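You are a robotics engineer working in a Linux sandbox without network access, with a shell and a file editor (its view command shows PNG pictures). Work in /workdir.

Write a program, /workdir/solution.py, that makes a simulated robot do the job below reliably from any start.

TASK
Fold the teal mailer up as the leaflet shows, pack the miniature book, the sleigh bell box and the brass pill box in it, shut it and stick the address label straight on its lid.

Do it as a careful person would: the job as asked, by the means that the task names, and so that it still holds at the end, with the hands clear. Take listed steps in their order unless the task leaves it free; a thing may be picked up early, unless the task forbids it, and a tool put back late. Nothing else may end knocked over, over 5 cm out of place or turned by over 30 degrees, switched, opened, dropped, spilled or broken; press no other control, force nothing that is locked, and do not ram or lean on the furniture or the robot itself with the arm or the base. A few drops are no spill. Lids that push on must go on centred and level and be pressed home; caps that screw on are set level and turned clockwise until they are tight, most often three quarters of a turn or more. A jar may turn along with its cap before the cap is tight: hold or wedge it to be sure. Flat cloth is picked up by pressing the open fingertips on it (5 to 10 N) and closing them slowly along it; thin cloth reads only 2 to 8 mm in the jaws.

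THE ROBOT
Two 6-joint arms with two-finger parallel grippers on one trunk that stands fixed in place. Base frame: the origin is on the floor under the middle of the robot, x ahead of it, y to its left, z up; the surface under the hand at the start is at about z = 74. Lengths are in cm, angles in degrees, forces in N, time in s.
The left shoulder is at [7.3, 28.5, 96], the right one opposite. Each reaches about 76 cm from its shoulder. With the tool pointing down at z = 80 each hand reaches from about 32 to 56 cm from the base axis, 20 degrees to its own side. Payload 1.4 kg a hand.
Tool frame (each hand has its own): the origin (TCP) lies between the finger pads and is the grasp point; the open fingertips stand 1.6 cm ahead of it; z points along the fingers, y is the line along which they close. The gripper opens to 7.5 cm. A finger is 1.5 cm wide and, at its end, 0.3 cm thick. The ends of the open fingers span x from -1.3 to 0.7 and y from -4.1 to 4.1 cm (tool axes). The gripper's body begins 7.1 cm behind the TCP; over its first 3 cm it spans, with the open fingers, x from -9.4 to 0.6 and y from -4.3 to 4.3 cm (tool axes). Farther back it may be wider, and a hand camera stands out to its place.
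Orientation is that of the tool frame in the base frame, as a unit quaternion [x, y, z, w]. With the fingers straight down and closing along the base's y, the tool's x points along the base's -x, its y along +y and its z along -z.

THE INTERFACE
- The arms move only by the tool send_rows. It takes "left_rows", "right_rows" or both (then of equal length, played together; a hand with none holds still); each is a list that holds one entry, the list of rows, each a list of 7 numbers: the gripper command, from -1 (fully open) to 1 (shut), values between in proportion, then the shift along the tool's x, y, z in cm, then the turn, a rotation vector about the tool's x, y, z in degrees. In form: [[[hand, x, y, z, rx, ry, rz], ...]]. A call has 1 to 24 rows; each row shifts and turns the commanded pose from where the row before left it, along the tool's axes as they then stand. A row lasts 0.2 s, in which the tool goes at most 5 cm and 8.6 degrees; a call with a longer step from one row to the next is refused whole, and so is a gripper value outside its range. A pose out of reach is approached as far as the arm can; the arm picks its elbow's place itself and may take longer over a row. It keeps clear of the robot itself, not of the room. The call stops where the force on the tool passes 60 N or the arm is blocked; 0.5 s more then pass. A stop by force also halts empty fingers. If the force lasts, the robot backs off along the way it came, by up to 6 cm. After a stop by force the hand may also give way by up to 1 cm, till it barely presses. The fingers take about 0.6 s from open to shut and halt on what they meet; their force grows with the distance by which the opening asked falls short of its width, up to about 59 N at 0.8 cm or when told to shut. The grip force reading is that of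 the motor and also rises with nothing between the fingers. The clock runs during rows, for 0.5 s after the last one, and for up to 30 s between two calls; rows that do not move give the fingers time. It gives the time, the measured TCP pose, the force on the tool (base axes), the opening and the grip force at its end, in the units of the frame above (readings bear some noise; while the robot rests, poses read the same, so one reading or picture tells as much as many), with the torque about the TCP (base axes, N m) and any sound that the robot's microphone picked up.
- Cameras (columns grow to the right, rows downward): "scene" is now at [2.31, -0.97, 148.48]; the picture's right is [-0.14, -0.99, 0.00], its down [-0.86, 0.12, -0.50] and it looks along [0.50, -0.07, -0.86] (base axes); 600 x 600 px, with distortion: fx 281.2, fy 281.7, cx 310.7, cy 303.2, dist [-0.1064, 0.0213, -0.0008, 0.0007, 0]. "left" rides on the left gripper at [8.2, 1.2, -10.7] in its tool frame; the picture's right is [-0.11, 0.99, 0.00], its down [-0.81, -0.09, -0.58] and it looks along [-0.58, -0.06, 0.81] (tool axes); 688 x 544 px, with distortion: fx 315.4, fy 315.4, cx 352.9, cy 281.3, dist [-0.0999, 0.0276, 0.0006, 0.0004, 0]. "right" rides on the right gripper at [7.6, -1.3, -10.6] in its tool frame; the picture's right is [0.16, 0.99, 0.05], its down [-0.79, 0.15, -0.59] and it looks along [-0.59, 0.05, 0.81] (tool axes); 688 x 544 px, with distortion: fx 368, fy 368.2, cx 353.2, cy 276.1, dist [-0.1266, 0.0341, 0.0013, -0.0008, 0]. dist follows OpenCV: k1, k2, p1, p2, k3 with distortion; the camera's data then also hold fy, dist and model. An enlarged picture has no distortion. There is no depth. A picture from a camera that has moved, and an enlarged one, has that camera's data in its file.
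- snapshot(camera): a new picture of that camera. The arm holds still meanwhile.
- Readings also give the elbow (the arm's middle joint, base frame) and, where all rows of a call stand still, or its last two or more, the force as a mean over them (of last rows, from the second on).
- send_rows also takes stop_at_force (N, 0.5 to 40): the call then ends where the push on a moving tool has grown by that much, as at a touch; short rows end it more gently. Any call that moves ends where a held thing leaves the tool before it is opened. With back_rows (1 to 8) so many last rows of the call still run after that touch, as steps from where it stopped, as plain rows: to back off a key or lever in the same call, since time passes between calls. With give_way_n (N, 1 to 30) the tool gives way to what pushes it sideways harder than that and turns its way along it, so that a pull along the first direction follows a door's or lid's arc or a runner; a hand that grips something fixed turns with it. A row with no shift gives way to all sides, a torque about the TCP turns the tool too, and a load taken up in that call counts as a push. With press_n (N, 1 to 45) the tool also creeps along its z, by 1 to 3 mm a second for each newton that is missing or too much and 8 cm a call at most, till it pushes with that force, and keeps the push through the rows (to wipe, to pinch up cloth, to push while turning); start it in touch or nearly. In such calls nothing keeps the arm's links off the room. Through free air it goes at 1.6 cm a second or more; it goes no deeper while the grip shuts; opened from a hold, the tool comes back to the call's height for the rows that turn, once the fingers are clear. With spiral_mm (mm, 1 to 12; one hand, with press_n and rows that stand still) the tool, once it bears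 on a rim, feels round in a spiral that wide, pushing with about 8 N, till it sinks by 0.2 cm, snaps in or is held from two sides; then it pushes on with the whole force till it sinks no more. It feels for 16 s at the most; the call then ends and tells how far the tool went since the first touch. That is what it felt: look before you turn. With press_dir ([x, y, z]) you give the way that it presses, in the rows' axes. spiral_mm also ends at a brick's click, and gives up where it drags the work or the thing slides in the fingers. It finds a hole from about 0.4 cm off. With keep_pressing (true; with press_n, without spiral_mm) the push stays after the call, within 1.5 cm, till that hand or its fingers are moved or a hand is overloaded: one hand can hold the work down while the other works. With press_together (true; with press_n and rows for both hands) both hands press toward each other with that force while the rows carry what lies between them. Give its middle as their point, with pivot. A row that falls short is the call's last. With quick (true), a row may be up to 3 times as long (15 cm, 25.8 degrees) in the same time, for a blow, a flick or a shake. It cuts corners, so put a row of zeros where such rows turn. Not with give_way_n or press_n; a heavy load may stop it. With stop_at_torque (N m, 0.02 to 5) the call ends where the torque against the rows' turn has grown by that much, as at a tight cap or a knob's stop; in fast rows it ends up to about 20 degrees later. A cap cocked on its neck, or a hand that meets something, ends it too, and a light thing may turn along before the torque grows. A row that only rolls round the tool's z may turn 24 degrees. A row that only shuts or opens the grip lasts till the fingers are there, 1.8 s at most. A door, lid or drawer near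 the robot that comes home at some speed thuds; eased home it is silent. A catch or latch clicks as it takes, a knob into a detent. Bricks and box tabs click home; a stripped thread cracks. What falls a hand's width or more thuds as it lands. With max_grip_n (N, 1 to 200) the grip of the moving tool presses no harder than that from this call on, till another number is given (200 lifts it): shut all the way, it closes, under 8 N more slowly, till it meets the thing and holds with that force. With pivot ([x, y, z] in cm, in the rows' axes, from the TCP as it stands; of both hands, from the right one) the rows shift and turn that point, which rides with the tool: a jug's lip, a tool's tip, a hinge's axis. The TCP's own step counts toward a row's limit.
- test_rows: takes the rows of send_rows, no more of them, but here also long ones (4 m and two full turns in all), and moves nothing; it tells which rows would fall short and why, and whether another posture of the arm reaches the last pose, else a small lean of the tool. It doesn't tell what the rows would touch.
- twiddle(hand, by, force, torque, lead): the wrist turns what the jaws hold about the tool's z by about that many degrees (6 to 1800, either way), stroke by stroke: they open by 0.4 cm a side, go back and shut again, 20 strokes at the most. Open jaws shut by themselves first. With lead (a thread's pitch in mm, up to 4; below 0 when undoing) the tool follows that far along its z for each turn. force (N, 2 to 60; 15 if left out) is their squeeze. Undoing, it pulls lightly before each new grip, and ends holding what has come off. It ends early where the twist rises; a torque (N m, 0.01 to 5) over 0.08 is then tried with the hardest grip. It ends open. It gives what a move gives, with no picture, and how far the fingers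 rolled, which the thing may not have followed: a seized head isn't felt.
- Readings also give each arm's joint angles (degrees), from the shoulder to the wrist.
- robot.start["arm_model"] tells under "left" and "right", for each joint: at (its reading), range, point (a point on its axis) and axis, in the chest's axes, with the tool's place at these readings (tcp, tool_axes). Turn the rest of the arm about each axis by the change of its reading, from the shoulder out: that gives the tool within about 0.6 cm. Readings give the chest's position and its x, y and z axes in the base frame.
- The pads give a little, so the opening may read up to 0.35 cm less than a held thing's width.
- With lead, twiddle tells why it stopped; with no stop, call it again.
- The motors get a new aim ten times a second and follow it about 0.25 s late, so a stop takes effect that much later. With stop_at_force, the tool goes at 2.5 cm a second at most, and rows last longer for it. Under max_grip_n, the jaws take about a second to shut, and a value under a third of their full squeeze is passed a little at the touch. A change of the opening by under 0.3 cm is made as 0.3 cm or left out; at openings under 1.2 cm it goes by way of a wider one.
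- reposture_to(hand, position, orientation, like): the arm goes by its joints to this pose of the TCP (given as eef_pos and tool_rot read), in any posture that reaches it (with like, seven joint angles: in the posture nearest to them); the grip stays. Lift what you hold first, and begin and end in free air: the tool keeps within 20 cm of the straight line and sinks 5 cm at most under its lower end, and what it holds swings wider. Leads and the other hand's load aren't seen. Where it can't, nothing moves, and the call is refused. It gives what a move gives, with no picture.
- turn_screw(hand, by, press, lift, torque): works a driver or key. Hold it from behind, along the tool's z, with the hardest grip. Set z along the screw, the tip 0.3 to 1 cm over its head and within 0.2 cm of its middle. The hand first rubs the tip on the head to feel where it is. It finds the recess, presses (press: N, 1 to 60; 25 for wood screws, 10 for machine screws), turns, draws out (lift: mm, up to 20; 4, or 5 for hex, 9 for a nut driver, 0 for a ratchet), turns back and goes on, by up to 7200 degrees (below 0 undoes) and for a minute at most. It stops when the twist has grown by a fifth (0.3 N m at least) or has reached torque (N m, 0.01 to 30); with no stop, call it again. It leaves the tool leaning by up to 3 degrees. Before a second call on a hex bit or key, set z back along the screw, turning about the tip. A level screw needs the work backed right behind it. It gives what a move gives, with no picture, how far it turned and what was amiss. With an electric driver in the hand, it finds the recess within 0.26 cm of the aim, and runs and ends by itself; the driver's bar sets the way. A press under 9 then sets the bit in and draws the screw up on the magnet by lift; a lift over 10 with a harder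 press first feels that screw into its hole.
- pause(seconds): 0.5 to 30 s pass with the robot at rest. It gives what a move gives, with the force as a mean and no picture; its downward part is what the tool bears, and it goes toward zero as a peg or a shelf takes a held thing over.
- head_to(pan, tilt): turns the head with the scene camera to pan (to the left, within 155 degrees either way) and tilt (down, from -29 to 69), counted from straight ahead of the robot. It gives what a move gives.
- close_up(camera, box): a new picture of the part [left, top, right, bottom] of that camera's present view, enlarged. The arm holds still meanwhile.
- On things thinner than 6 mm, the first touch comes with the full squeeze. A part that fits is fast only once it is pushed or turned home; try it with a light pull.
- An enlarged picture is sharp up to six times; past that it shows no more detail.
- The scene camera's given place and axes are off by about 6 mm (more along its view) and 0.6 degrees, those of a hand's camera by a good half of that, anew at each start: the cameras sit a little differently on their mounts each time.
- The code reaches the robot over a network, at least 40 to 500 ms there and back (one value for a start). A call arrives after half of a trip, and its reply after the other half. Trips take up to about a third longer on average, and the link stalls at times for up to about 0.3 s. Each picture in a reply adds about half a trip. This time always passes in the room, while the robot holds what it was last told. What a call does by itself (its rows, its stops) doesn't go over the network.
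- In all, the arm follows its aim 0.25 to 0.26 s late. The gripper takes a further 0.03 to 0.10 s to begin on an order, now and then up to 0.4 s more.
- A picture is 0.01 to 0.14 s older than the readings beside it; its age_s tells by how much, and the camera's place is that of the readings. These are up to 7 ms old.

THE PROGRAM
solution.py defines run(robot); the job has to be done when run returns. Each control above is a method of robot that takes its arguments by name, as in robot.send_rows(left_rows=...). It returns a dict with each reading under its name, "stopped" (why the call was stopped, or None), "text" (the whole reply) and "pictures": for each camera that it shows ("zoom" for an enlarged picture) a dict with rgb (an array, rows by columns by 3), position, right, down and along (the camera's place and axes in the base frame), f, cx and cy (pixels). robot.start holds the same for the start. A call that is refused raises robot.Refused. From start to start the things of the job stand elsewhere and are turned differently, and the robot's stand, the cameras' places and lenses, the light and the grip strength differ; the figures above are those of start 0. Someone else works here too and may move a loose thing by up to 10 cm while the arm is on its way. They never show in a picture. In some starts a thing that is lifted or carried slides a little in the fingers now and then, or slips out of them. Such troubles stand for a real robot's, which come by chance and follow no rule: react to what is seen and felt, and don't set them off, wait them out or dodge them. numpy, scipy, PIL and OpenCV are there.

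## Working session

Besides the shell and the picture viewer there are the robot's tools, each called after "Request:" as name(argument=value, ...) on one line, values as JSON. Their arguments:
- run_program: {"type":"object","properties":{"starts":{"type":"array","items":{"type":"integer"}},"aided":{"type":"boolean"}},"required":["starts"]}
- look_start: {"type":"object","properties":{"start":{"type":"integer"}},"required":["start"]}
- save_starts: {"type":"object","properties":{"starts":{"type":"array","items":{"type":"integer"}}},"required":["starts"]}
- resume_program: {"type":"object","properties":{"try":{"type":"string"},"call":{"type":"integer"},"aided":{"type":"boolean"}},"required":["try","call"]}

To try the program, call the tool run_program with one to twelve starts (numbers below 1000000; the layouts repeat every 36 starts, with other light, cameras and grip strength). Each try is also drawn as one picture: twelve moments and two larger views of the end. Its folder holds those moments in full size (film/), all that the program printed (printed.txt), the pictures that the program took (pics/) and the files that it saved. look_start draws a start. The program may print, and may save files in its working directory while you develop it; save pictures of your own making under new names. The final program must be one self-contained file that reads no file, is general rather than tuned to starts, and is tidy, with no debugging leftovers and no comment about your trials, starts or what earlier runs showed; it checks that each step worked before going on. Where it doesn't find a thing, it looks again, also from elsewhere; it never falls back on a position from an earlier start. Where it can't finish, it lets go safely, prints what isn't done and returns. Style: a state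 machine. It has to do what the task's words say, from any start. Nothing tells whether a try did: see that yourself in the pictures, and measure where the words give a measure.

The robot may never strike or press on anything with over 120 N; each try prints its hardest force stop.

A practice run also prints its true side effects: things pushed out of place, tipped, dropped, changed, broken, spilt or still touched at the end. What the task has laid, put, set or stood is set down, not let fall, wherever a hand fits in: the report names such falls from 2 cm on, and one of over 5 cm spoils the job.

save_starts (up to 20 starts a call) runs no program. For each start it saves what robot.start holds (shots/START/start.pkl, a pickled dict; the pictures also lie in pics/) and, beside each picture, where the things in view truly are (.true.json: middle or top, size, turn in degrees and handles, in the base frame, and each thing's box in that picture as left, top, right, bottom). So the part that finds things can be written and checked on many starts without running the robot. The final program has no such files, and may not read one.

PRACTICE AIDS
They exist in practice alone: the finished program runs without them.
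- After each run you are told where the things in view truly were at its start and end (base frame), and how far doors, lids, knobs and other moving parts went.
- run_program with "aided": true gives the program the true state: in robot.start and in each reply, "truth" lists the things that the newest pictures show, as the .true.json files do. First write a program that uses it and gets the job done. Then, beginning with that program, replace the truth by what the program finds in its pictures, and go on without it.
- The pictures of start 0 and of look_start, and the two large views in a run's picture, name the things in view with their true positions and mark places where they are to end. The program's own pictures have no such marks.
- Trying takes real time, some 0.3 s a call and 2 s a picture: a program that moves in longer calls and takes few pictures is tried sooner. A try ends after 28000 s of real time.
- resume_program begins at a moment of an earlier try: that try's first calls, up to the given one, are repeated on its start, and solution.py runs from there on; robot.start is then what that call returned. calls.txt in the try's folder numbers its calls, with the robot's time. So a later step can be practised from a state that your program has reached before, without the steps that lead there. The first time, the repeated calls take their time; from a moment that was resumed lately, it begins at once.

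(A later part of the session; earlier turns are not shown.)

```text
truly, at the start (base frame, cm): teal mailer middle [43.5, 1.5, 73.3], turned -99.0 degrees; miniature book middle [50.5, -41.4, 74.4], turned 47.0 degrees; teal mailer inside top [43.9, 1.4, 73.4], turned -99.0 degrees; sleigh bell box middle [39.9, -30.5, 74.7], turned 15.0 degrees; brass pill box middle [43.0, -38.6, 74.5], turned 137.0 degrees; address label middle [43.8, 37.4, 80.6], turned -122.0 degrees; label feeder middle [46.9, 35.5, 76.9], turned -122.0 degrees; mailing carton front flap middle [58.1, 28.4, 82.9], turned to 6.0 degrees (shut -90.0, open 60.0); mailing carton left flap middle [64.8, 36.9, 82.4], turned to 7.0 degrees (shut -90.0, open 60.0); teal mailer left inner wall middle [46.6, 21.2, 73.3], turned to 0.0 degrees (shut 90.0, open 0.0); teal mailer left wall top middle [46.1, 17.8, 73.3], turned to 0.0 degrees (shut 90.0, open 0.0); teal mailer left front ear middle [36.6, 14.9, 73.3], turned to -0.0 degrees (shut 90.0, open 0.0); mailing carton middle [64.7, 28.3, 76.2], turned -91.0 degrees; teal mailer left outer wall middle [45.6, 14.3, 73.3], turned to -0.0 degrees (shut 90.0, open 0.0); order tray middle [45.2, -36.2, 73.7], turned 26.0 degrees; mailing carton right flap middle [64.5, 19.8, 82.4], turned to 5.0 degrees (shut -90.0, open 60.0)
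truly, at the end (base frame, cm): teal mailer middle [43.3, 6.5, 73.3], turned -100.0 degrees; address label middle [43.8, 6.6, 79.5], turned -100.0 degrees; label feeder middle [47.1, 35.4, 76.9], turned -123.0 degrees; order tray middle [45.2, -36.1, 73.7], turned 26.0 degrees; mailing carton front flap middle [58.1, 28.4, 82.9], turned to 6.0 degrees (shut -90.0, open 60.0); teal mailer left wall top middle [44.9, 15.8, 79.6], turned to 89.9 degrees (shut 90.0, open 0.0); teal mailer left front ear middle [41.6, 16.4, 76.3], turned to 89.8 degrees (shut 90.0, open 0.0); mailing carton left flap middle [64.8, 36.9, 82.4], turned to 7.0 degrees (shut -90.0, open 60.0); teal mailer left outer wall middle [44.9, 16.2, 76.4], turned to 89.6 degrees (shut 90.0, open 0.0); teal mailer left inner wall middle [44.8, 15.5, 76.5], turned to 89.5 degrees (shut 90.0, open 0.0); teal mailer left lid wing middle [44.8, 14.9, 77.0], turned to 93.1 degrees (shut 90.0, open 0.0)
truly, parts that move: mailing carton front flap turns from -90 (shut) to 60 (open) degrees: 6 at the start, 6 to 6 on the way, 6 at the end; mailing carton left flap turns from -90 (shut) to 60 (open) degrees: 7 at the start, 7 to 7 on the way, 7 at the end; teal mailer left inner wall turns from 90 (shut) to 0 (open) degrees: 0 at the start, 0 to 107.7 on the way, 89.5 at the end; teal mailer left wall top turns from 90 (shut) to 0 (open) degrees: 0 at the start, 0 to 90.3 on the way, 89.9 at the end; teal mailer left front ear turns from 90 (shut) to 0 (open) degrees: -0 at the start, -2.8 to 163.9 on the way, 89.8 at the end; teal mailer left outer wall turns from 90 (shut) to 0 (open) degrees: -0 at the start, -7 to 90.6 on the way, 89.6 at the end; mailing carton right flap turns from -90 (shut) to 60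 (open) degrees: 5 at the start, 5 to 5 on the way, 5 at the end; teal mailer right inner wall turns from 90 (shut) to 0 (open) degrees: 0 at the start, 0 to 118.9 on the way, 89.8 at the end

start 224: the program ran to its end; ended at 1694 s after 734 calls; force stops 0; side effects: order box right roll is still touched; picture: runs/133_start224/film.png
truly, at the start (base frame, cm): teal mailer middle [38.1, 2.9, 73.9], turned -105.0 degrees; miniature book middle [42.4, -31.2, 75.2], turned 52.0 degrees; teal mailer inside top [38.5, 2.8, 74.1], turned -105.0 degrees; sleigh bell box middle [53.0, -40.3, 75.3], turned -175.0 degrees; brass pill box middle [48.3, -34.9, 75.2], turned -178.0 degrees; address label middle [34.5, 36.9, 81.3], turned -72.0 degrees; teal mailer front wall middle [29.4, 5.2, 73.9], turned to 0.0 degrees (shut 90.0, open 0.0); teal mailer right front ear middle [26.3, -6.5, 73.9], turned to -0.0 degrees (shut 90.0, open 0.0); teal mailer left front ear middle [32.7, 16.9, 73.9], turned to -0.0 degrees (shut 90.0, open 0.0); teal mailer right outer wall middle [34.7, -9.7, 73.9], turned to -0.0 degrees (shut 90.0, open 0.0); teal mailer left outer wall middle [41.5, 15.4, 73.9], turned to -0.0 degrees (shut 90.0, open 0.0); teal mailer right wall top middle [33.8, -13.0, 73.9], turned to 0.0 degrees (shut 90.0, open 0.0); teal mailer back wall middle [46.9, 0.5, 73.9], turned to -0.0 degrees (shut 90.0, open 0.0); teal mailer left wall top middle [42.5, 18.8, 73.9], turned to 0.0 degrees (shut 90.0, open 0.0); teal mailer right inner wall middle [32.9, -16.3, 73.9], turned to 0.0 degrees (shut 90.0, open 0.0); teal mailer right back ear middle [43.5, -11.2, 73.9], turned to 0.0 degrees (shut 90.0, open 0.0)
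truly, at the end (base frame, cm): teal mailer middle [29.8, 3.2, 73.9], turned -144.0 degrees; miniature book middle [27.8, 1.4, 74.9], turned 42.0 degrees; teal mailer inside top [30.0, 2.9, 74.1], turned -144.0 degrees; sleigh bell box middle [34.5, 6.3, 75.1], turned 115.0 degrees; brass pill box middle [29.6, 6.4, 74.9], turned 166.0 degrees; address label middle [34.5, 36.9, 81.3], turned -72.0 degrees; label feeder middle [38.0, 38.0, 77.5], turned -72.0 degrees; order tray middle [47.8, -35.5, 74.4], turned -132.0 degrees; mailing carton left flap middle [56.8, 27.5, 83.1], turned to 7.0 degrees (shut -90.0, open 60.0); teal mailer left front ear middle [35.7, 11.4, 76.9], turned to 89.6 degrees (shut 90.0, open 0.0)
truly, parts that move: teal mailer front wall turns from 90 (shut) to 0 (open) degrees: 0 at the start, 0 to 136.5 on the way, 90.9 at the end; teal mailer right front ear turns from 90 (shut) to 0 (open) degrees: -0 at the start, -3.8 to 163.7 on the way, 96.2 at the end; teal mailer left front ear turns from 90 (shut) to 0 (open) degrees: -0 at the start, -3.8 to 166.3 on the way, 89.6 at the end; teal mailer right outer wall turns from 90 (shut) to 0 (open) degrees: -0 at the start, -0.2 to 90.6 on the way, 43.6 at the end; teal mailer left outer wall turns from 90 (shut) to 0 (open) degrees: -0 at the start, -1.8 to 93.7 on the way, 89.6 at the end; teal mailer right wall top turns from 90 (shut) to 0 (open) degrees: 0 at the start, 0 to 83.7 on the way, 49.8 at the end; teal mailer back wall turns from 90 (shut) to 0 (open) degrees: -0 at the start, -0 to 91.2 on the way, 91.2 at the end; teal mailer left wall top turns from 90 (shut) to 0 (open) degrees: 0 at the start, 0 to 88.9 on the way, 88.2 at the end
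The check failed after trying to fold the right wing
The check failed after trying to fold the right wing
The check failed after trying to fold the right wing
The check failed after trying to fold the right wing
The check failed after trying to fold the right wing
The check failed after trying to fold the right wing
The check failed after trying to lower the lid
The check failed after trying to lower the lid
The check failed after trying to lower the lid
The check failed after trying to lower the lid
The check failed after trying to lower the lid
The check failed after trying to lower the lid
The check failed after trying to lower the lid
The check failed after trying to lower the lid
Not done: lower the lid, shut the lid, turn the box to the label, peel the label, lay the label on the lid, press the label down straight

start 227: the program ran to its end; ended at 1423 s after 664 calls; force stops 0; side effects: none; picture: runs/133_start227/film.png
truly, at the start (base frame, cm): teal mailer middle [30.4, 18.1, 73.6], turned -47.0 degrees; miniature book middle [55.1, -24.1, 74.9], turned 142.0 degrees; teal mailer inside top [30.7, 18.3, 73.8], turned -47.0 degrees; sleigh bell box middle [43.3, -17.8, 75.1], turned 67.0 degrees; brass pill box middle [47.9, -23.1, 74.9], turned 0.0 degrees; address label middle [28.2, 50.5, 81.0], turned -83.0 degrees; teal mailer back wall middle [37.0, 24.3, 73.6], turned to -0.0 degrees (shut 90.0, open 0.0); teal mailer right back ear middle [45.2, 15.4, 73.6], turned to 0.0 degrees (shut 90.0, open 0.0); teal mailer right outer wall middle [39.3, 8.6, 73.6], turned to -0.0 degrees (shut 90.0, open 0.0); teal mailer front wall middle [23.8, 11.9, 73.6], turned to 0.0 degrees (shut 90.0, open 0.0); teal mailer lid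 middle [43.4, 30.4, 73.6], turned to -0.0 degrees (shut 90.0, open 0.0); teal mailer left back ear middle [28.5, 33.0, 73.6], turned to 0.0 degrees (shut 90.0, open 0.0); teal mailer left outer wall middle [21.5, 27.5, 73.6], turned to -0.0 degrees (shut 90.0, open 0.0); teal mailer right wall top middle [41.7, 6.1, 73.6], turned to 0.0 degrees (shut 90.0, open 0.0); teal mailer right front ear middle [32.2, 3.1, 73.6], turned to -0.0 degrees (shut 90.0, open 0.0); teal mailer right lid wing middle [51.1, 22.4, 73.6], turned to 0.0 degrees (shut 90.0, open 0.0)
truly, at the end (base frame, cm): teal mailer middle [40.0, 4.4, 73.6], turned -88.0 degrees; address label middle [40.4, 4.9, 79.9], turned -87.0 degrees; label feeder middle [31.9, 50.9, 77.2], turned -83.0 degrees; mailing carton back flap middle [48.2, 56.3, 83.2], turned to 4.0 degrees (shut -90.0, open 60.0); mailing carton right flap middle [50.2, 66.8, 82.8], turned to 5.0 degrees (shut -90.0, open 60.0); mailing carton left flap middle [57.8, 51.5, 82.8], turned to 7.0 degrees (shut -90.0, open 60.0); mailing carton middle [53.9, 59.2, 76.6], turned 116.0 degrees; mailing carton front flap middle [59.8, 62.1, 83.2], turned to 6.0 degrees (shut -90.0, open 60.0); teal mailer left wall top middle [39.7, 13.9, 79.9], turned to 89.7 degrees (shut 90.0, open 0.0); teal mailer left front ear middle [36.4, 13.8, 76.7], turned to 89.7 degrees (shut 90.0, open 0.0); teal mailer left outer wall middle [39.7, 14.2, 76.8], turned to 89.6 degrees (shut 90.0, open 0.0); teal mailer left inner wall middle [39.8, 13.5, 76.8], turned to 89.6 degrees (shut 90.0, open 0.0); teal mailer left lid wing middle [39.9, 12.9, 77.3], turned to 93.6 degrees (shut 90.0, open 0.0); order tray middle [48.3, -20.1, 74.1], turned 53.0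 degrees
truly, parts that move: teal mailer back wall turns from 90 (shut) to 0 (open) degrees: -0 at the start, -0 to 91.2 on the way, 90.9 at the end; teal mailer right back ear turns from 90 (shut) to 0 (open) degrees: 0 at the start, -4 to 163 on the way, 89.5 at the end; teal mailer right outer wall turns from 90 (shut) to 0 (open) degrees: -0 at the start, -0.9 to 90.8 on the way, 89.6 at the end; teal mailer front wall turns from 90 (shut) to 0 (open) degrees: 0 at the start, 0 to 136.2 on the way, 89.4 at the end; teal mailer lid turns from 90 (shut) to 0 (open) degrees: -0 at the start, -4.9 to 91.5 on the way, 91.4 at the end; teal mailer left back ear turns from 90 (shut) to 0 (open) degrees: 0 at the start, -4.1 to 164.1 on the way, 89.5 at the end; teal mailer left outer wall turns from 90 (shut) to 0 (open) degrees: -0 at the start, -5.3 to 90.6 on the way, 89.6 at the end; teal mailer right wall top turns from 90 (shut) to 0 (open) degrees: 0 at the start, 0 to 91.4 on the way, 89.9 at the end

start 228: the program ran to its end; ended at 1479 s after 651 calls; force stops 0; side effects: none; picture: runs/133_start228/film.png
truly, at the start (base frame, cm): teal mailer middle [45.2, -8.8, 73.9], turned -98.0 degrees; miniature book middle [43.6, -44.8, 75.2], turned 108.0 degrees; teal mailer inside top [45.6, -8.9, 74.1], turned -98.0 degrees; sleigh bell box middle [57.1, -44.1, 75.3], turned -65.0 degrees; brass pill box middle [50.8, -44.3, 75.2], turned 73.0 degrees; address label middle [53.9, 27.0, 81.3], turned -119.0 degrees; label feeder middle [57.2, 25.2, 77.5], turned -119.0 degrees; order tray middle [50.8, -45.1, 74.3], turned -87.0 degrees; teal mailer left inner wall middle [48.2, 10.9, 73.9], turned to 0.0 degrees (shut 90.0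, open 0.0); teal mailer left front ear middle [38.2, 4.5, 73.9], turned to -0.0 degrees (shut 90.0, open 0.0); teal mailer left wall top middle [47.7, 7.5, 73.9], turned to 0.0 degrees (shut 90.0, open 0.0); teal mailer right inner wall middle [42.3, -28.5, 73.9], turned to 0.0 degrees (shut 90.0, open 0.0); teal mailer left outer wall middle [47.1, 4.0, 73.9], turned to -0.0 degrees (shut 90.0, open 0.0)
truly, at the end (base frame, cm): teal mailer middle [41.0, 5.3, 73.9], turned -90.0 degrees; address label middle [41.4, 5.5, 80.2], turned -90.0 degrees; order tray middle [50.8, -44.9, 74.4], turned -88.0 degrees; teal mailer left wall top middle [41.1, 14.8, 80.2], turned to 89.7 degrees (shut 90.0, open 0.0); teal mailer left front ear middle [37.8, 14.8, 77.0], turned to 90.0 degrees (shut 90.0, open 0.0); teal mailer left outer wall middle [41.1, 15.1, 77.1], turned to 89.6 degrees (shut 90.0, open 0.0); teal mailer left inner wall middle [41.1, 14.4, 77.1], turned to 89.7 degrees (shut 90.0, open 0.0); teal mailer left lid wing middle [41.2, 13.9, 77.6], turned to 92.8 degrees (shut 90.0, open 0.0)
truly, parts that move: teal mailer left inner wall turns from 90 (shut) to 0 (open) degrees: 0 at the start, 0 to 121 on the way, 89.7 at the end; teal mailer left front ear turns from 90 (shut) to 0 (open) degrees: -0 at the start, -3 to 164.6 on the way, 90 at the end; teal mailer left wall top turns from 90 (shut) to 0 (open) degrees: 0 at the start, -0.1 to 90.4 on the way, 89.7 at the end; teal mailer right inner wall turns from 90 (shut) to 0 (open) degrees: 0 at the start, 0 to 110.8 on the way, 88.8 at the end; teal mailer left outer wall turns from 90 (shut) to 0 (open) degrees: -0 at the start, -5.1 to 90.6 on the way, 89.6 at the end; teal mailer right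 wall top turns from 90 (shut) to 0 (open) degrees: 0 at the start, 0 to 91.3 on the way, 90.6 at the end; teal mailer right front ear turns from 90 (shut) to 0 (open) degrees: -0 at the start, -3 to 163.8 on the way, 90 at the end; teal mailer right outer wall turns from 90 (shut) to 0 (open) degrees: -0 at the start, -0.4 to 90.8 on the way, 89.6 at the end

start 235: the program ran to its end; ended at 1273 s after 644 calls; force stops 0; side effects: none; picture: runs/133_start235/film.png
truly, at the start (base frame, cm): teal mailer middle [45.7, 5.7, 74.5], turned -163.0 degrees; miniature book middle [33.5, -43.3, 75.7], turned -96.0 degrees; teal mailer inside top [45.9, 5.3, 74.6], turned -163.0 degrees; sleigh bell box middle [34.0, -29.7, 75.9], turned -37.0 degrees; brass pill box middle [33.0, -37.2, 75.8], turned 171.0 degrees; address label middle [47.6, 36.2, 81.8], turned -121.0 degrees; order tray middle [33.8, -37.3, 74.9], turned -2.0 degrees; teal mailer right lid wing middle [40.6, -14.8, 74.5], turned to 0.0 degrees (shut 90.0, open 0.0); label feeder middle [50.7, 34.3, 78.1], turned -121.0 degrees; teal mailer tuck flap middle [53.6, -19.6, 74.5], turned to -0.0 degrees (shut 90.0, open 0.0); teal mailer right back ear middle [36.8, -6.4, 74.5], turned to 0.0 degrees (shut 90.0, open 0.0); teal mailer lid middle [51.1, -11.4, 74.5], turned to -0.0 degrees (shut 90.0, open 0.0); teal mailer back wall middle [48.4, -3.0, 74.5], turned to -0.0 degrees (shut 90.0, open 0.0); teal mailer right inner wall middle [26.7, -0.2, 74.5], turned to -0.0 degrees (shut 90.0, open 0.0); teal mailer right wall top middle [30.0, 0.8, 74.5], turned to -0.0 degrees (shut 90.0, open 0.0); teal mailer front wall middle [43.1, 14.3, 74.5], turned to 0.0 degrees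 (shut 90.0, open 0.0)
truly, at the end (base frame, cm): teal mailer middle [41.9, 5.7, 74.5], turned -98.0 degrees; address label middle [42.5, 5.9, 80.7], turned -98.0 degrees; order tray middle [33.8, -37.3, 74.9], turned -2.0 degrees; label feeder middle [50.8, 34.3, 78.1], turned -121.0 degrees; teal mailer left wall top middle [43.2, 15.1, 80.8], turned to 90.4 degrees (shut 90.0, open 0.0); teal mailer left front ear middle [39.9, 15.6, 77.5], turned to 89.7 degrees (shut 90.0, open 0.0); teal mailer left outer wall middle [43.3, 15.5, 77.6], turned to 89.6 degrees (shut 90.0, open 0.0); teal mailer left inner wall middle [43.2, 14.7, 77.7], turned to 88.9 degrees (shut 90.0, open 0.0); teal mailer left lid wing middle [43.2, 14.1, 78.2], turned to 93.9 degrees (shut 90.0, open 0.0)
truly, parts that move: teal mailer right lid wing turns from 90 (shut) to 0 (open) degrees: 0 at the start, -24.4 to 162.1 on the way, 92.3 at the end; teal mailer tuck flap turns from 90 (shut) to 0 (open) degrees: -0 at the start, -0 to 117.7 on the way, 88.1 at the end; teal mailer right back ear turns from 90 (shut) to 0 (open) degrees: 0 at the start, -2.2 to 157.6 on the way, 89.5 at the end; teal mailer lid turns from 90 (shut) to 0 (open) degrees: -0 at the start, -6.9 to 91.5 on the way, 91.5 at the end; teal mailer back wall turns from 90 (shut) to 0 (open) degrees: -0 at the start, -0 to 91.2 on the way, 90.8 at the end; teal mailer right inner wall turns from 90 (shut) to 0 (open) degrees: -0 at the start, -0 to 110.1 on the way, 91.1 at the end; teal mailer right wall top turns from 90 (shut) to 0 (open) degrees: -0 at the start, -0.1 to 97.6 on the way, 88.3 at the end; teal mailer front wall turns from 90 (shut) to 0 (open) degrees: 0 at the start, 0 to 135.2 on the way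, 89.4 at the end

start 242: the program ran to its end; ended at 1494 s after 605 calls; force stops 0; side effects: none; picture: runs/133_start242/film.png
truly, at the start (base frame, cm): teal mailer middle [35.4, -6.1, 75.0], turned -82.0 degrees; miniature book middle [40.5, -35.1, 76.2], turned -83.0 degrees; teal mailer inside top [35.8, -6.0, 75.2], turned -82.0 degrees; sleigh bell box middle [39.8, -51.0, 76.5], turned 13.0 degrees; brass pill box middle [40.9, -43.8, 76.3], turned -91.0 degrees; address label middle [31.7, 37.3, 82.4], turned -88.0 degrees; label feeder middle [35.4, 37.4, 78.6], turned -88.0 degrees; order tray middle [40.1, -42.6, 75.5], turned -171.0 degrees; teal mailer right inner wall middle [38.3, -25.8, 75.0], turned to 0.0 degrees (shut 90.0, open 0.0); mailing carton left flap middle [51.4, 21.3, 84.2], turned to 7.0 degrees (shut -90.0, open 60.0); mailing carton back flap middle [56.5, 30.7, 84.7], turned to 4.0 degrees (shut -90.0, open 60.0); teal mailer right wall top middle [37.8, -22.4, 75.0], turned to 0.0 degrees (shut 90.0, open 0.0); teal mailer right front ear middle [28.3, -19.4, 75.0], turned to -0.0 degrees (shut 90.0, open 0.0); teal mailer right outer wall middle [37.3, -18.9, 75.0], turned to -0.0 degrees (shut 90.0, open 0.0); teal mailer left inner wall middle [32.5, 13.6, 75.0], turned to 0.0 degrees (shut 90.0, open 0.0); teal mailer left wall top middle [33.0, 10.2, 75.0], turned to 0.0 degrees (shut 90.0, open 0.0)
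truly, at the end (base frame, cm): teal mailer middle [41.2, 6.1, 75.0], turned -87.0 degrees; address label middle [41.7, 6.2, 81.3], turned -88.0 degrees; label feeder middle [35.5, 37.4, 78.6], turned -88.0 degrees; order tray middle [39.6, -42.3, 75.5], turned -168.0 degrees; mailing carton back flap middle [56.5, 30.7, 84.7], turned to 4.0 degrees (shut -90.0, open 60.0); mailing carton left flap middle [51.4, 21.3, 84.2], turned to 7.0 degrees (shut -90.0, open 60.0); teal mailer left wall top middle [40.8, 15.6, 81.3], turned to 91.2 degrees (shut 90.0, open 0.0); teal mailer left front ear middle [37.5, 15.5, 78.1], turned to 89.5 degrees (shut 90.0, open 0.0); teal mailer left outer wall middle [40.7, 15.9, 78.2], turned to 89.6 degrees (shut 90.0, open 0.0); teal mailer left inner wall middle [40.8, 15.2, 78.2], turned to 88.1 degrees (shut 90.0, open 0.0); teal mailer left lid wing middle [40.9, 14.7, 78.8], turned to 93.7 degrees (shut 90.0, open 0.0)
truly, parts that move: teal mailer right inner wall turns from 90 (shut) to 0 (open) degrees: 0 at the start, 0 to 104.4 on the way, 91.8 at the end; mailing carton left flap turns from -90 (shut) to 60 (open) degrees: 7 at the start, 7 to 7 on the way, 7 at the end; mailing carton back flap turns from -90 (shut) to 60 (open) degrees: 4 at the start, 4 to 4 on the way, 4 at the end; teal mailer right wall top turns from 90 (shut) to 0 (open) degrees: 0 at the start, 0 to 89.8 on the way, 87.5 at the end; teal mailer right front ear turns from 90 (shut) to 0 (open) degrees: -0 at the start, -1.8 to 167 on the way, 89.5 at the end; teal mailer right outer wall turns from 90 (shut) to 0 (open) degrees: -0 at the start, -0.9 to 91.1 on the way, 89.6 at the end; teal mailer left inner wall turns from 90 (shut) to 0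 (open) degrees: 0 at the start, 0 to 106.9 on the way, 88.1 at the end; teal mailer left wall top turns from 90 (shut) to 0 (open) degrees: 0 at the start, 0 to 97.8 on the way, 91.2 at the end

start 246: the program ran to its end; ended at 1443 s after 699 calls; force stops 0; side effects: none; picture: runs/133_start246/film.png
truly, at the start (base frame, cm): teal mailer middle [46.1, 16.1, 74.9], turned -76.0 degrees; miniature book middle [51.2, -30.6, 76.2], turned -57.0 degrees; teal mailer inside top [46.4, 16.2, 75.1], turned -76.0 degrees; sleigh bell box middle [42.7, -18.9, 76.4], turned -75.0 degrees; brass pill box middle [46.9, -25.6, 76.2], turned 125.0 degrees; address label middle [32.1, 45.2, 82.3], turned -84.0 degrees; teal mailer left front ear middle [34.5, 25.6, 74.9], turned to -0.0 degrees (shut 90.0, open 0.0); teal mailer front wall middle [37.3, 13.9, 74.9], turned to 0.0 degrees (shut 90.0, open 0.0); teal mailer left outer wall middle [42.9, 28.7, 74.9], turned to -0.0 degrees (shut 90.0, open 0.0); teal mailer left wall top middle [42.0, 32.0, 74.9], turned to 0.0 degrees (shut 90.0, open 0.0); teal mailer left inner wall middle [41.2, 35.4, 74.9], turned to 0.0 degrees (shut 90.0, open 0.0); teal mailer right front ear middle [40.4, 2.1, 74.9], turned to -0.0 degrees (shut 90.0, open 0.0); teal mailer left back ear middle [51.8, 30.0, 74.9], turned to 0.0 degrees (shut 90.0, open 0.0); teal mailer back wall middle [54.9, 18.3, 74.9], turned to -0.0 degrees (shut 90.0, open 0.0); teal mailer right outer wall middle [49.2, 3.5, 74.9], turned to -0.0 degrees (shut 90.0, open 0.0); label feeder middle [35.8, 45.5, 78.5], turned -84.0 degrees
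truly, at the end (base frame, cm): teal mailer middle [42.4, 5.7, 74.9], turned -88.0 degrees; address label middle [42.8, 6.2, 81.2], turned -88.0 degrees; label feeder middle [35.8, 45.6, 78.5], turned -84.0 degrees; mailing carton front flap middle [59.1, 50.0, 84.5], turned to 6.0 degrees (shut -90.0, open 60.0); order tray middle [46.7, -25.4, 75.4], turned 29.0 degrees; teal mailer left wall top middle [42.2, 15.2, 81.2], turned to 89.4 degrees (shut 90.0, open 0.0); mailing carton right flap middle [63.6, 40.3, 84.1], turned to 5.0 degrees (shut -90.0, open 60.0); teal mailer left front ear middle [38.9, 15.1, 78.0], turned to 89.9 degrees (shut 90.0, open 0.0); teal mailer left outer wall middle [42.2, 15.5, 78.1], turned to 89.6 degrees (shut 90.0, open 0.0); teal mailer left inner wall middle [42.2, 14.8, 78.1], turned to 89.9 degrees (shut 90.0, open 0.0); teal mailer left lid wing middle [42.3, 14.3, 78.7], turned to 91.7 degrees (shut 90.0, open 0.0); mailing carton left flap middle [67.4, 56.9, 84.1], turned to 7.0 degrees (shut -90.0, open 60.0)
truly, parts that move: teal mailer left front ear turns from 90 (shut) to 0 (open) degrees: -0 at the start, -5.5 to 166.4 on the way, 89.9 at the end; teal mailer front wall turns from 90 (shut) to 0 (open) degrees: 0 at the start, 0 to 137.4 on the way, 89.4 at the end; teal mailer left outer wall turns from 90 (shut) to 0 (open) degrees: -0 at the start, -3.3 to 90.6 on the way, 89.6 at the end; teal mailer left wall top turns from 90 (shut) to 0 (open) degrees: 0 at the start, -0.1 to 90.3 on the way, 89.4 at the end; teal mailer left inner wall turns from 90 (shut) to 0 (open) degrees: 0 at the start, 0 to 107.3 on the way, 89.9 at the end; teal mailer right front ear turns from 90 (shut) to 0 (open) degrees: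 -0 at the start, -5.5 to 143.4 on the way, 89.5 at the end; teal mailer left back ear turns from 90 (shut) to 0 (open) degrees: 0 at the start, -1.8 to 163.5 on the way, 89.5 at the end; teal mailer back wall turns from 90 (shut) to 0 (open) degrees: -0 at the start, -1 to 91.1 on the way, 91 at the end

start 250: the program ran to its end; ended at 751 s after 421 calls; force stops 1, the hardest at 60 N; side effects: order box right side is still touched; order box right inner is still touched; order box right roll is still touched; picture: runs/133_start250/film.png
truly, at the start (base frame, cm): teal mailer middle [33.9, -9.7, 74.3], turned -120.0 degrees; miniature book middle [25.3, -53.0, 75.5], turned -149.0 degrees; teal mailer inside top [34.2, -9.9, 74.5], turned -120.0 degrees; sleigh bell box middle [36.9, -45.5, 75.8], turned 108.0 degrees; brass pill box middle [30.9, -48.1, 75.6], turned -131.0 degrees; address label middle [35.8, 23.8, 81.7], turned -127.0 degrees; teal mailer front wall middle [26.0, -5.2, 74.3], turned to 0.0 degrees (shut 90.0, open 0.0); teal mailer left front ear middle [32.1, 5.3, 74.3], turned to -0.0 degrees (shut 90.0, open 0.0); teal mailer left outer wall middle [40.3, 1.6, 74.3], turned to -0.0 degrees (shut 90.0, open 0.0); teal mailer left wall top middle [42.0, 4.7, 74.3], turned to 0.0 degrees (shut 90.0, open 0.0); teal mailer right front ear middle [20.2, -15.8, 74.3], turned to -0.0 degrees (shut 90.0, open 0.0); teal mailer right inner wall middle [24.1, -27.0, 74.3], turned to 0.0 degrees (shut 90.0, open 0.0); teal mailer left inner wall middle [43.7, 7.6, 74.3], turned to 0.0 degrees (shut 90.0, open 0.0); teal mailer back wall middle [41.8, -14.1, 74.3], turned to -0.0 degrees (shut 90.0, open 0.0); teal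 mailer right outer wall middle [27.5, -21.0, 74.3], turned to -0.0 degrees (shut 90.0, open 0.0); order tray middle [30.6, -50.2, 74.8], turned -51.0 degrees
truly, at the end (base frame, cm): teal mailer middle [26.4, -39.7, 94.2], turned -82.0 degrees; miniature book middle [25.3, -53.0, 75.5], turned -149.0 degrees; sleigh bell box middle [36.9, -45.5, 75.8], turned 108.0 degrees; brass pill box middle [30.9, -48.1, 75.6], turned -131.0 degrees; address label middle [35.8, 23.8, 81.7], turned -127.0 degrees; teal mailer right outer wall middle [29.3, -47.1, 100.9], turned to 89.2 degrees (shut 90.0, open 0.0); teal mailer right inner wall middle [29.4, -45.6, 100.6], turned to 106.1 degrees (shut 90.0, open 0.0); teal mailer right front ear middle [26.3, -46.2, 102.8], turned to 89.4 degrees (shut 90.0, open 0.0); teal mailer right wall top middle [31.1, -45.4, 103.2], turned to 58.5 degrees (shut 90.0, open 0.0); teal mailer right back ear middle [32.5, -47.2, 98.9], turned to 89.4 degrees (shut 90.0, open 0.0); teal mailer front wall middle [22.8, -37.4, 99.8], turned to 82.5 degrees (shut 90.0, open 0.0); teal mailer back wall middle [33.4, -39.2, 93.2], turned to 82.3 degrees (shut 90.0, open 0.0); teal mailer right lid wing middle [40.2, -45.1, 104.1], turned to 16.6 degrees (shut 90.0, open 0.0); teal mailer lid middle [39.3, -35.6, 98.8], turned to -3.6 degrees (shut 90.0, open 0.0); teal mailer left front ear middle [23.7, -28.7, 94.2], turned to 76.4 degrees (shut 90.0, open 0.0); teal mailer left back ear middle [30.1, -29.7, 90.2], turned to 76.2 degrees (shut 90.0, open 0.0)
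truly, parts that move: teal mailer front wall turns from 90 (shut) to 0 (open) degrees: 0 at the start, 0 to 135.6 on the way, 82.5 at the end; teal mailer left front ear turns from 90 (shut) to 0 (open) degrees: -0 at the start, -2.4 to 161.7 on the way, 76.4 at the end; teal mailer left outer wall turns from 90 (shut) to 0 (open) degrees: -0 at the start, -8.8 to 3.8 on the way, 0.6 at the end; teal mailer left wall top turns from 90 (shut) to 0 (open) degrees: 0 at the start, 0 to 2.6 on the way, 0.7 at the end; teal mailer right front ear turns from 90 (shut) to 0 (open) degrees: -0 at the start, -2.4 to 167.7 on the way, 89.4 at the end; teal mailer right inner wall turns from 90 (shut) to 0 (open) degrees: 0 at the start, 0 to 121 on the way, 106.1 at the end; teal mailer left inner wall turns from 90 (shut) to 0 (open) degrees: 0 at the start, 0 to 4.1 on the way, 0.5 at the end; teal mailer back wall turns from 90 (shut) to 0 (open) degrees: -0 at the start, -0 to 87.9 on the way, 82.3 at the end
Trouble trying to roll the right side over: a move was cut short (stopped in row 8 (right hand): the force on the tool passed its limit at 60 N (the readings are from after the stop); the commanded pose is now the measured one)
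Trouble trying to fold the left ears in: the mailer is lost from sight
Trouble trying to fold the left ears in: the mailer is lost from sight
Trouble trying to fold the left ears in: the mailer is lost from sight
Trouble trying to fold the left ears in: the mailer is lost from sight
Trouble trying to fold the left ears in: the mailer is lost from sight
Trouble trying to fold the left ears in: the mailer is lost from sight
Trouble trying to fold the left ears in: the mailer is lost from sight
Trouble trying to fold the left ears in: the mailer is lost from sight
Not done: fold the left ears in, make room for the right side, bend the right side up, roll the right side over, set the left ears again, make room for the left side, bend the left side up, roll the left side over, make room for packing, pack the pill box, pack the sleigh bell box, pack the book, make room for the lid, fold the right wing, fold the left wing, fold the tuck flap, lower the lid, shut the lid, turn the box to the label, peel the label, lay the label on the lid, press the label down straight

start 251: the program ran to its end; ended at 1480 s after 643 calls; force stops 0; side effects: none; picture: runs/133_start251/film.png
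truly, at the start (base frame, cm): teal mailer middle [34.4, 3.1, 74.4], turned -84.0 degrees; miniature book middle [29.8, -30.0, 75.7], turned 179.0 degrees; teal mailer inside top [34.8, 3.1, 74.6], turned -84.0 degrees; sleigh bell box middle [41.8, -31.4, 75.9], turned 89.0 degrees; brass pill box middle [36.0, -29.1, 75.8], turned -105.0 degrees; address label middle [35.6, 40.6, 81.8], turned -105.0 degrees; teal mailer right inner wall middle [36.5, -16.7, 74.4], turned to 0.0 degrees (shut 90.0, open 0.0); teal mailer right wall top middle [36.1, -13.3, 74.4], turned to 0.0 degrees (shut 90.0, open 0.0); order tray middle [36.0, -30.0, 74.9], turned -92.0 degrees; teal mailer right outer wall middle [35.7, -9.8, 74.4], turned to -0.0 degrees (shut 90.0, open 0.0); teal mailer left outer wall middle [33.0, 16.0, 74.4], turned to -0.0 degrees (shut 90.0, open 0.0); teal mailer right front ear middle [26.8, -9.9, 74.4], turned to -0.0 degrees (shut 90.0, open 0.0); teal mailer left front ear middle [24.2, 14.2, 74.4], turned to -0.0 degrees (shut 90.0, open 0.0); teal mailer left wall top middle [32.6, 19.5, 74.4], turned to 0.0 degrees (shut 90.0, open 0.0); teal mailer front wall middle [25.4, 2.1, 74.4], turned to 0.0 degrees (shut 90.0, open 0.0); teal mailer left back ear middle [42.0, 16.1, 74.4], turned to 0.0 degrees (shut 90.0, open 0.0)
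truly, at the end (base frame, cm): teal mailer middle [41.0, 6.7, 74.4], turned -97.0 degrees; address label middle [41.2, 7.3, 80.7], turned -96.0 degrees; label feeder middle [39.2, 39.7, 78.0], turned -105.0 degrees; mailing carton back flap middle [48.7, 42.6, 84.1], turned to 4.0 degrees (shut -90.0, open 60.0); order tray middle [36.1, -30.0, 74.9], turned -92.0 degrees; mailing carton right flap middle [56.7, 49.6, 83.6], turned to 5.0 degrees (shut -90.0, open 60.0); mailing carton left flap middle [53.2, 32.9, 83.6], turned to 7.0 degrees (shut -90.0, open 60.0); mailing carton middle [54.9, 41.3, 77.4], turned 78.0 degrees; mailing carton front flap middle [61.3, 39.9, 84.0], turned to 6.0 degrees (shut -90.0, open 60.0); teal mailer left wall top middle [42.1, 16.2, 80.8], turned to 88.8 degrees (shut 90.0, open 0.0); teal mailer left front ear middle [38.8, 16.5, 77.5], turned to 89.8 degrees (shut 90.0, open 0.0); teal mailer left outer wall middle [42.1, 16.5, 77.6], turned to 89.6 degrees (shut 90.0, open 0.0); teal mailer left inner wall middle [42.1, 15.8, 77.7], turned to 90.6 degrees (shut 90.0, open 0.0); teal mailer left lid wing middle [42.1, 15.2, 78.2], turned to 94.1 degrees (shut 90.0, open 0.0)
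truly, parts that move: teal mailer right inner wall turns from 90 (shut) to 0 (open) degrees: 0 at the start, 0 to 110.1 on the way, 90.8 at the end; teal mailer right wall top turns from 90 (shut) to 0 (open) degrees: 0 at the start, 0 to 89.9 on the way, 88.5 at the end; teal mailer right outer wall turns from 90 (shut) to 0 (open) degrees: -0 at the start, -0.3 to 90.6 on the way, 89.6 at the end; teal mailer left outer wall turns from 90 (shut) to 0 (open) degrees: -0 at the start, -2.7 to 90.6 on the way, 89.6 at the end; teal mailer right front ear turns from 90 (shut) to 0 (open) degrees: -0 at the start, -3 to 166.1 on the way, 89.7 at the end; teal mailer left front ear turns from 90 (shut) to 0 (open) degrees: -0 at the start, -3 to 164.6 on the way, 89.8 at the end; teal mailer left wall top turns from 90 (shut) to 0 (open) degrees: 0 at the start, 0 to 90.6 on the way, 88.8 at the end; teal mailer front wall turns from 90 (shut) to 0 (open) degrees: 0 at the start, 0 to 136 on the way, 89.4 at the end
The check failed after trying to set the left ears again
```

```bash
cd /workdir; ls src; wc -l src/*.py; cat runs/133_start224/printed.txt | head -60; echo ------; cat runs/133_start250/printed.txt | head -40; echo -----; cat runs/133_start217/printed.txt | head -40
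```

```text
a_base.py
b_arm.py
c_model.py
d_rig.py
e_vision.py
f_job.py
g_0hand.py
g_fold.py
h_pack.py
i_lid.py
j_label.py
k_main.py
y_try.py
z_dev.py
    78 src/a_base.py
    52 src/b_arm.py
   117 src/c_model.py
   297 src/d_rig.py
   386 src/e_vision.py
   194 src/f_job.py
   238 src/g_0hand.py
   445 src/g_fold.py
   119 src/h_pack.py
   168 src/i_lid.py
   168 src/j_label.py
    97 src/k_main.py
    19 src/y_try.py
    72 src/z_dev.py
  2450 total
The check failed after trying to fold the right wing
The check failed after trying to fold the right wing
The check failed after trying to fold the right wing
The check failed after trying to fold the right wing
The check failed after trying to fold the right wing
The check failed after trying to fold the right wing
The check failed after trying to lower the lid
The check failed after trying to lower the lid
The check failed after trying to lower the lid
The check failed after trying to lower the lid
The check failed after trying to lower the lid
The check failed after trying to lower the lid
The check failed after trying to lower the lid
The check failed after trying to lower the lid
Not done: lower the lid, shut the lid, turn the box to the label, peel the label, lay the label on the lid, press the label down straight
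------
Trouble trying to roll the right side over: a move was cut short (stopped in row 8 (right hand): the force on the tool passed its limit at 60 N (the readings are from after the stop); the commanded pose is now the measured one)
Trouble trying to fold the left ears in: the mailer is lost from sight
Trouble trying to fold the left ears in: the mailer is lost from sight
Trouble trying to fold the left ears in: the mailer is lost from sight
Trouble trying to fold the left ears in: the mailer is lost from sight
Trouble trying to fold the left ears in: the mailer is lost from sight
Trouble trying to fold the left ears in: the mailer is lost from sight
Trouble trying to fold the left ears in: the mailer is lost from sight
Trouble trying to fold the left ears in: the mailer is lost from sight
Not done: fold the left ears in, make room for the right side, bend the right side up, roll the right side over, set the left ears again, make room for the left side, bend the left side up, roll the left side over, make room for packing, pack the pill box, pack the sleigh bell box, pack the book, make room for the lid, fold the right wing, fold the left wing, fold the tuck flap, lower the lid, shut the lid, turn the box to the label, peel the label, lay the label on the lid, press the label down straight
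-----
The check failed after trying to shut the lid
```

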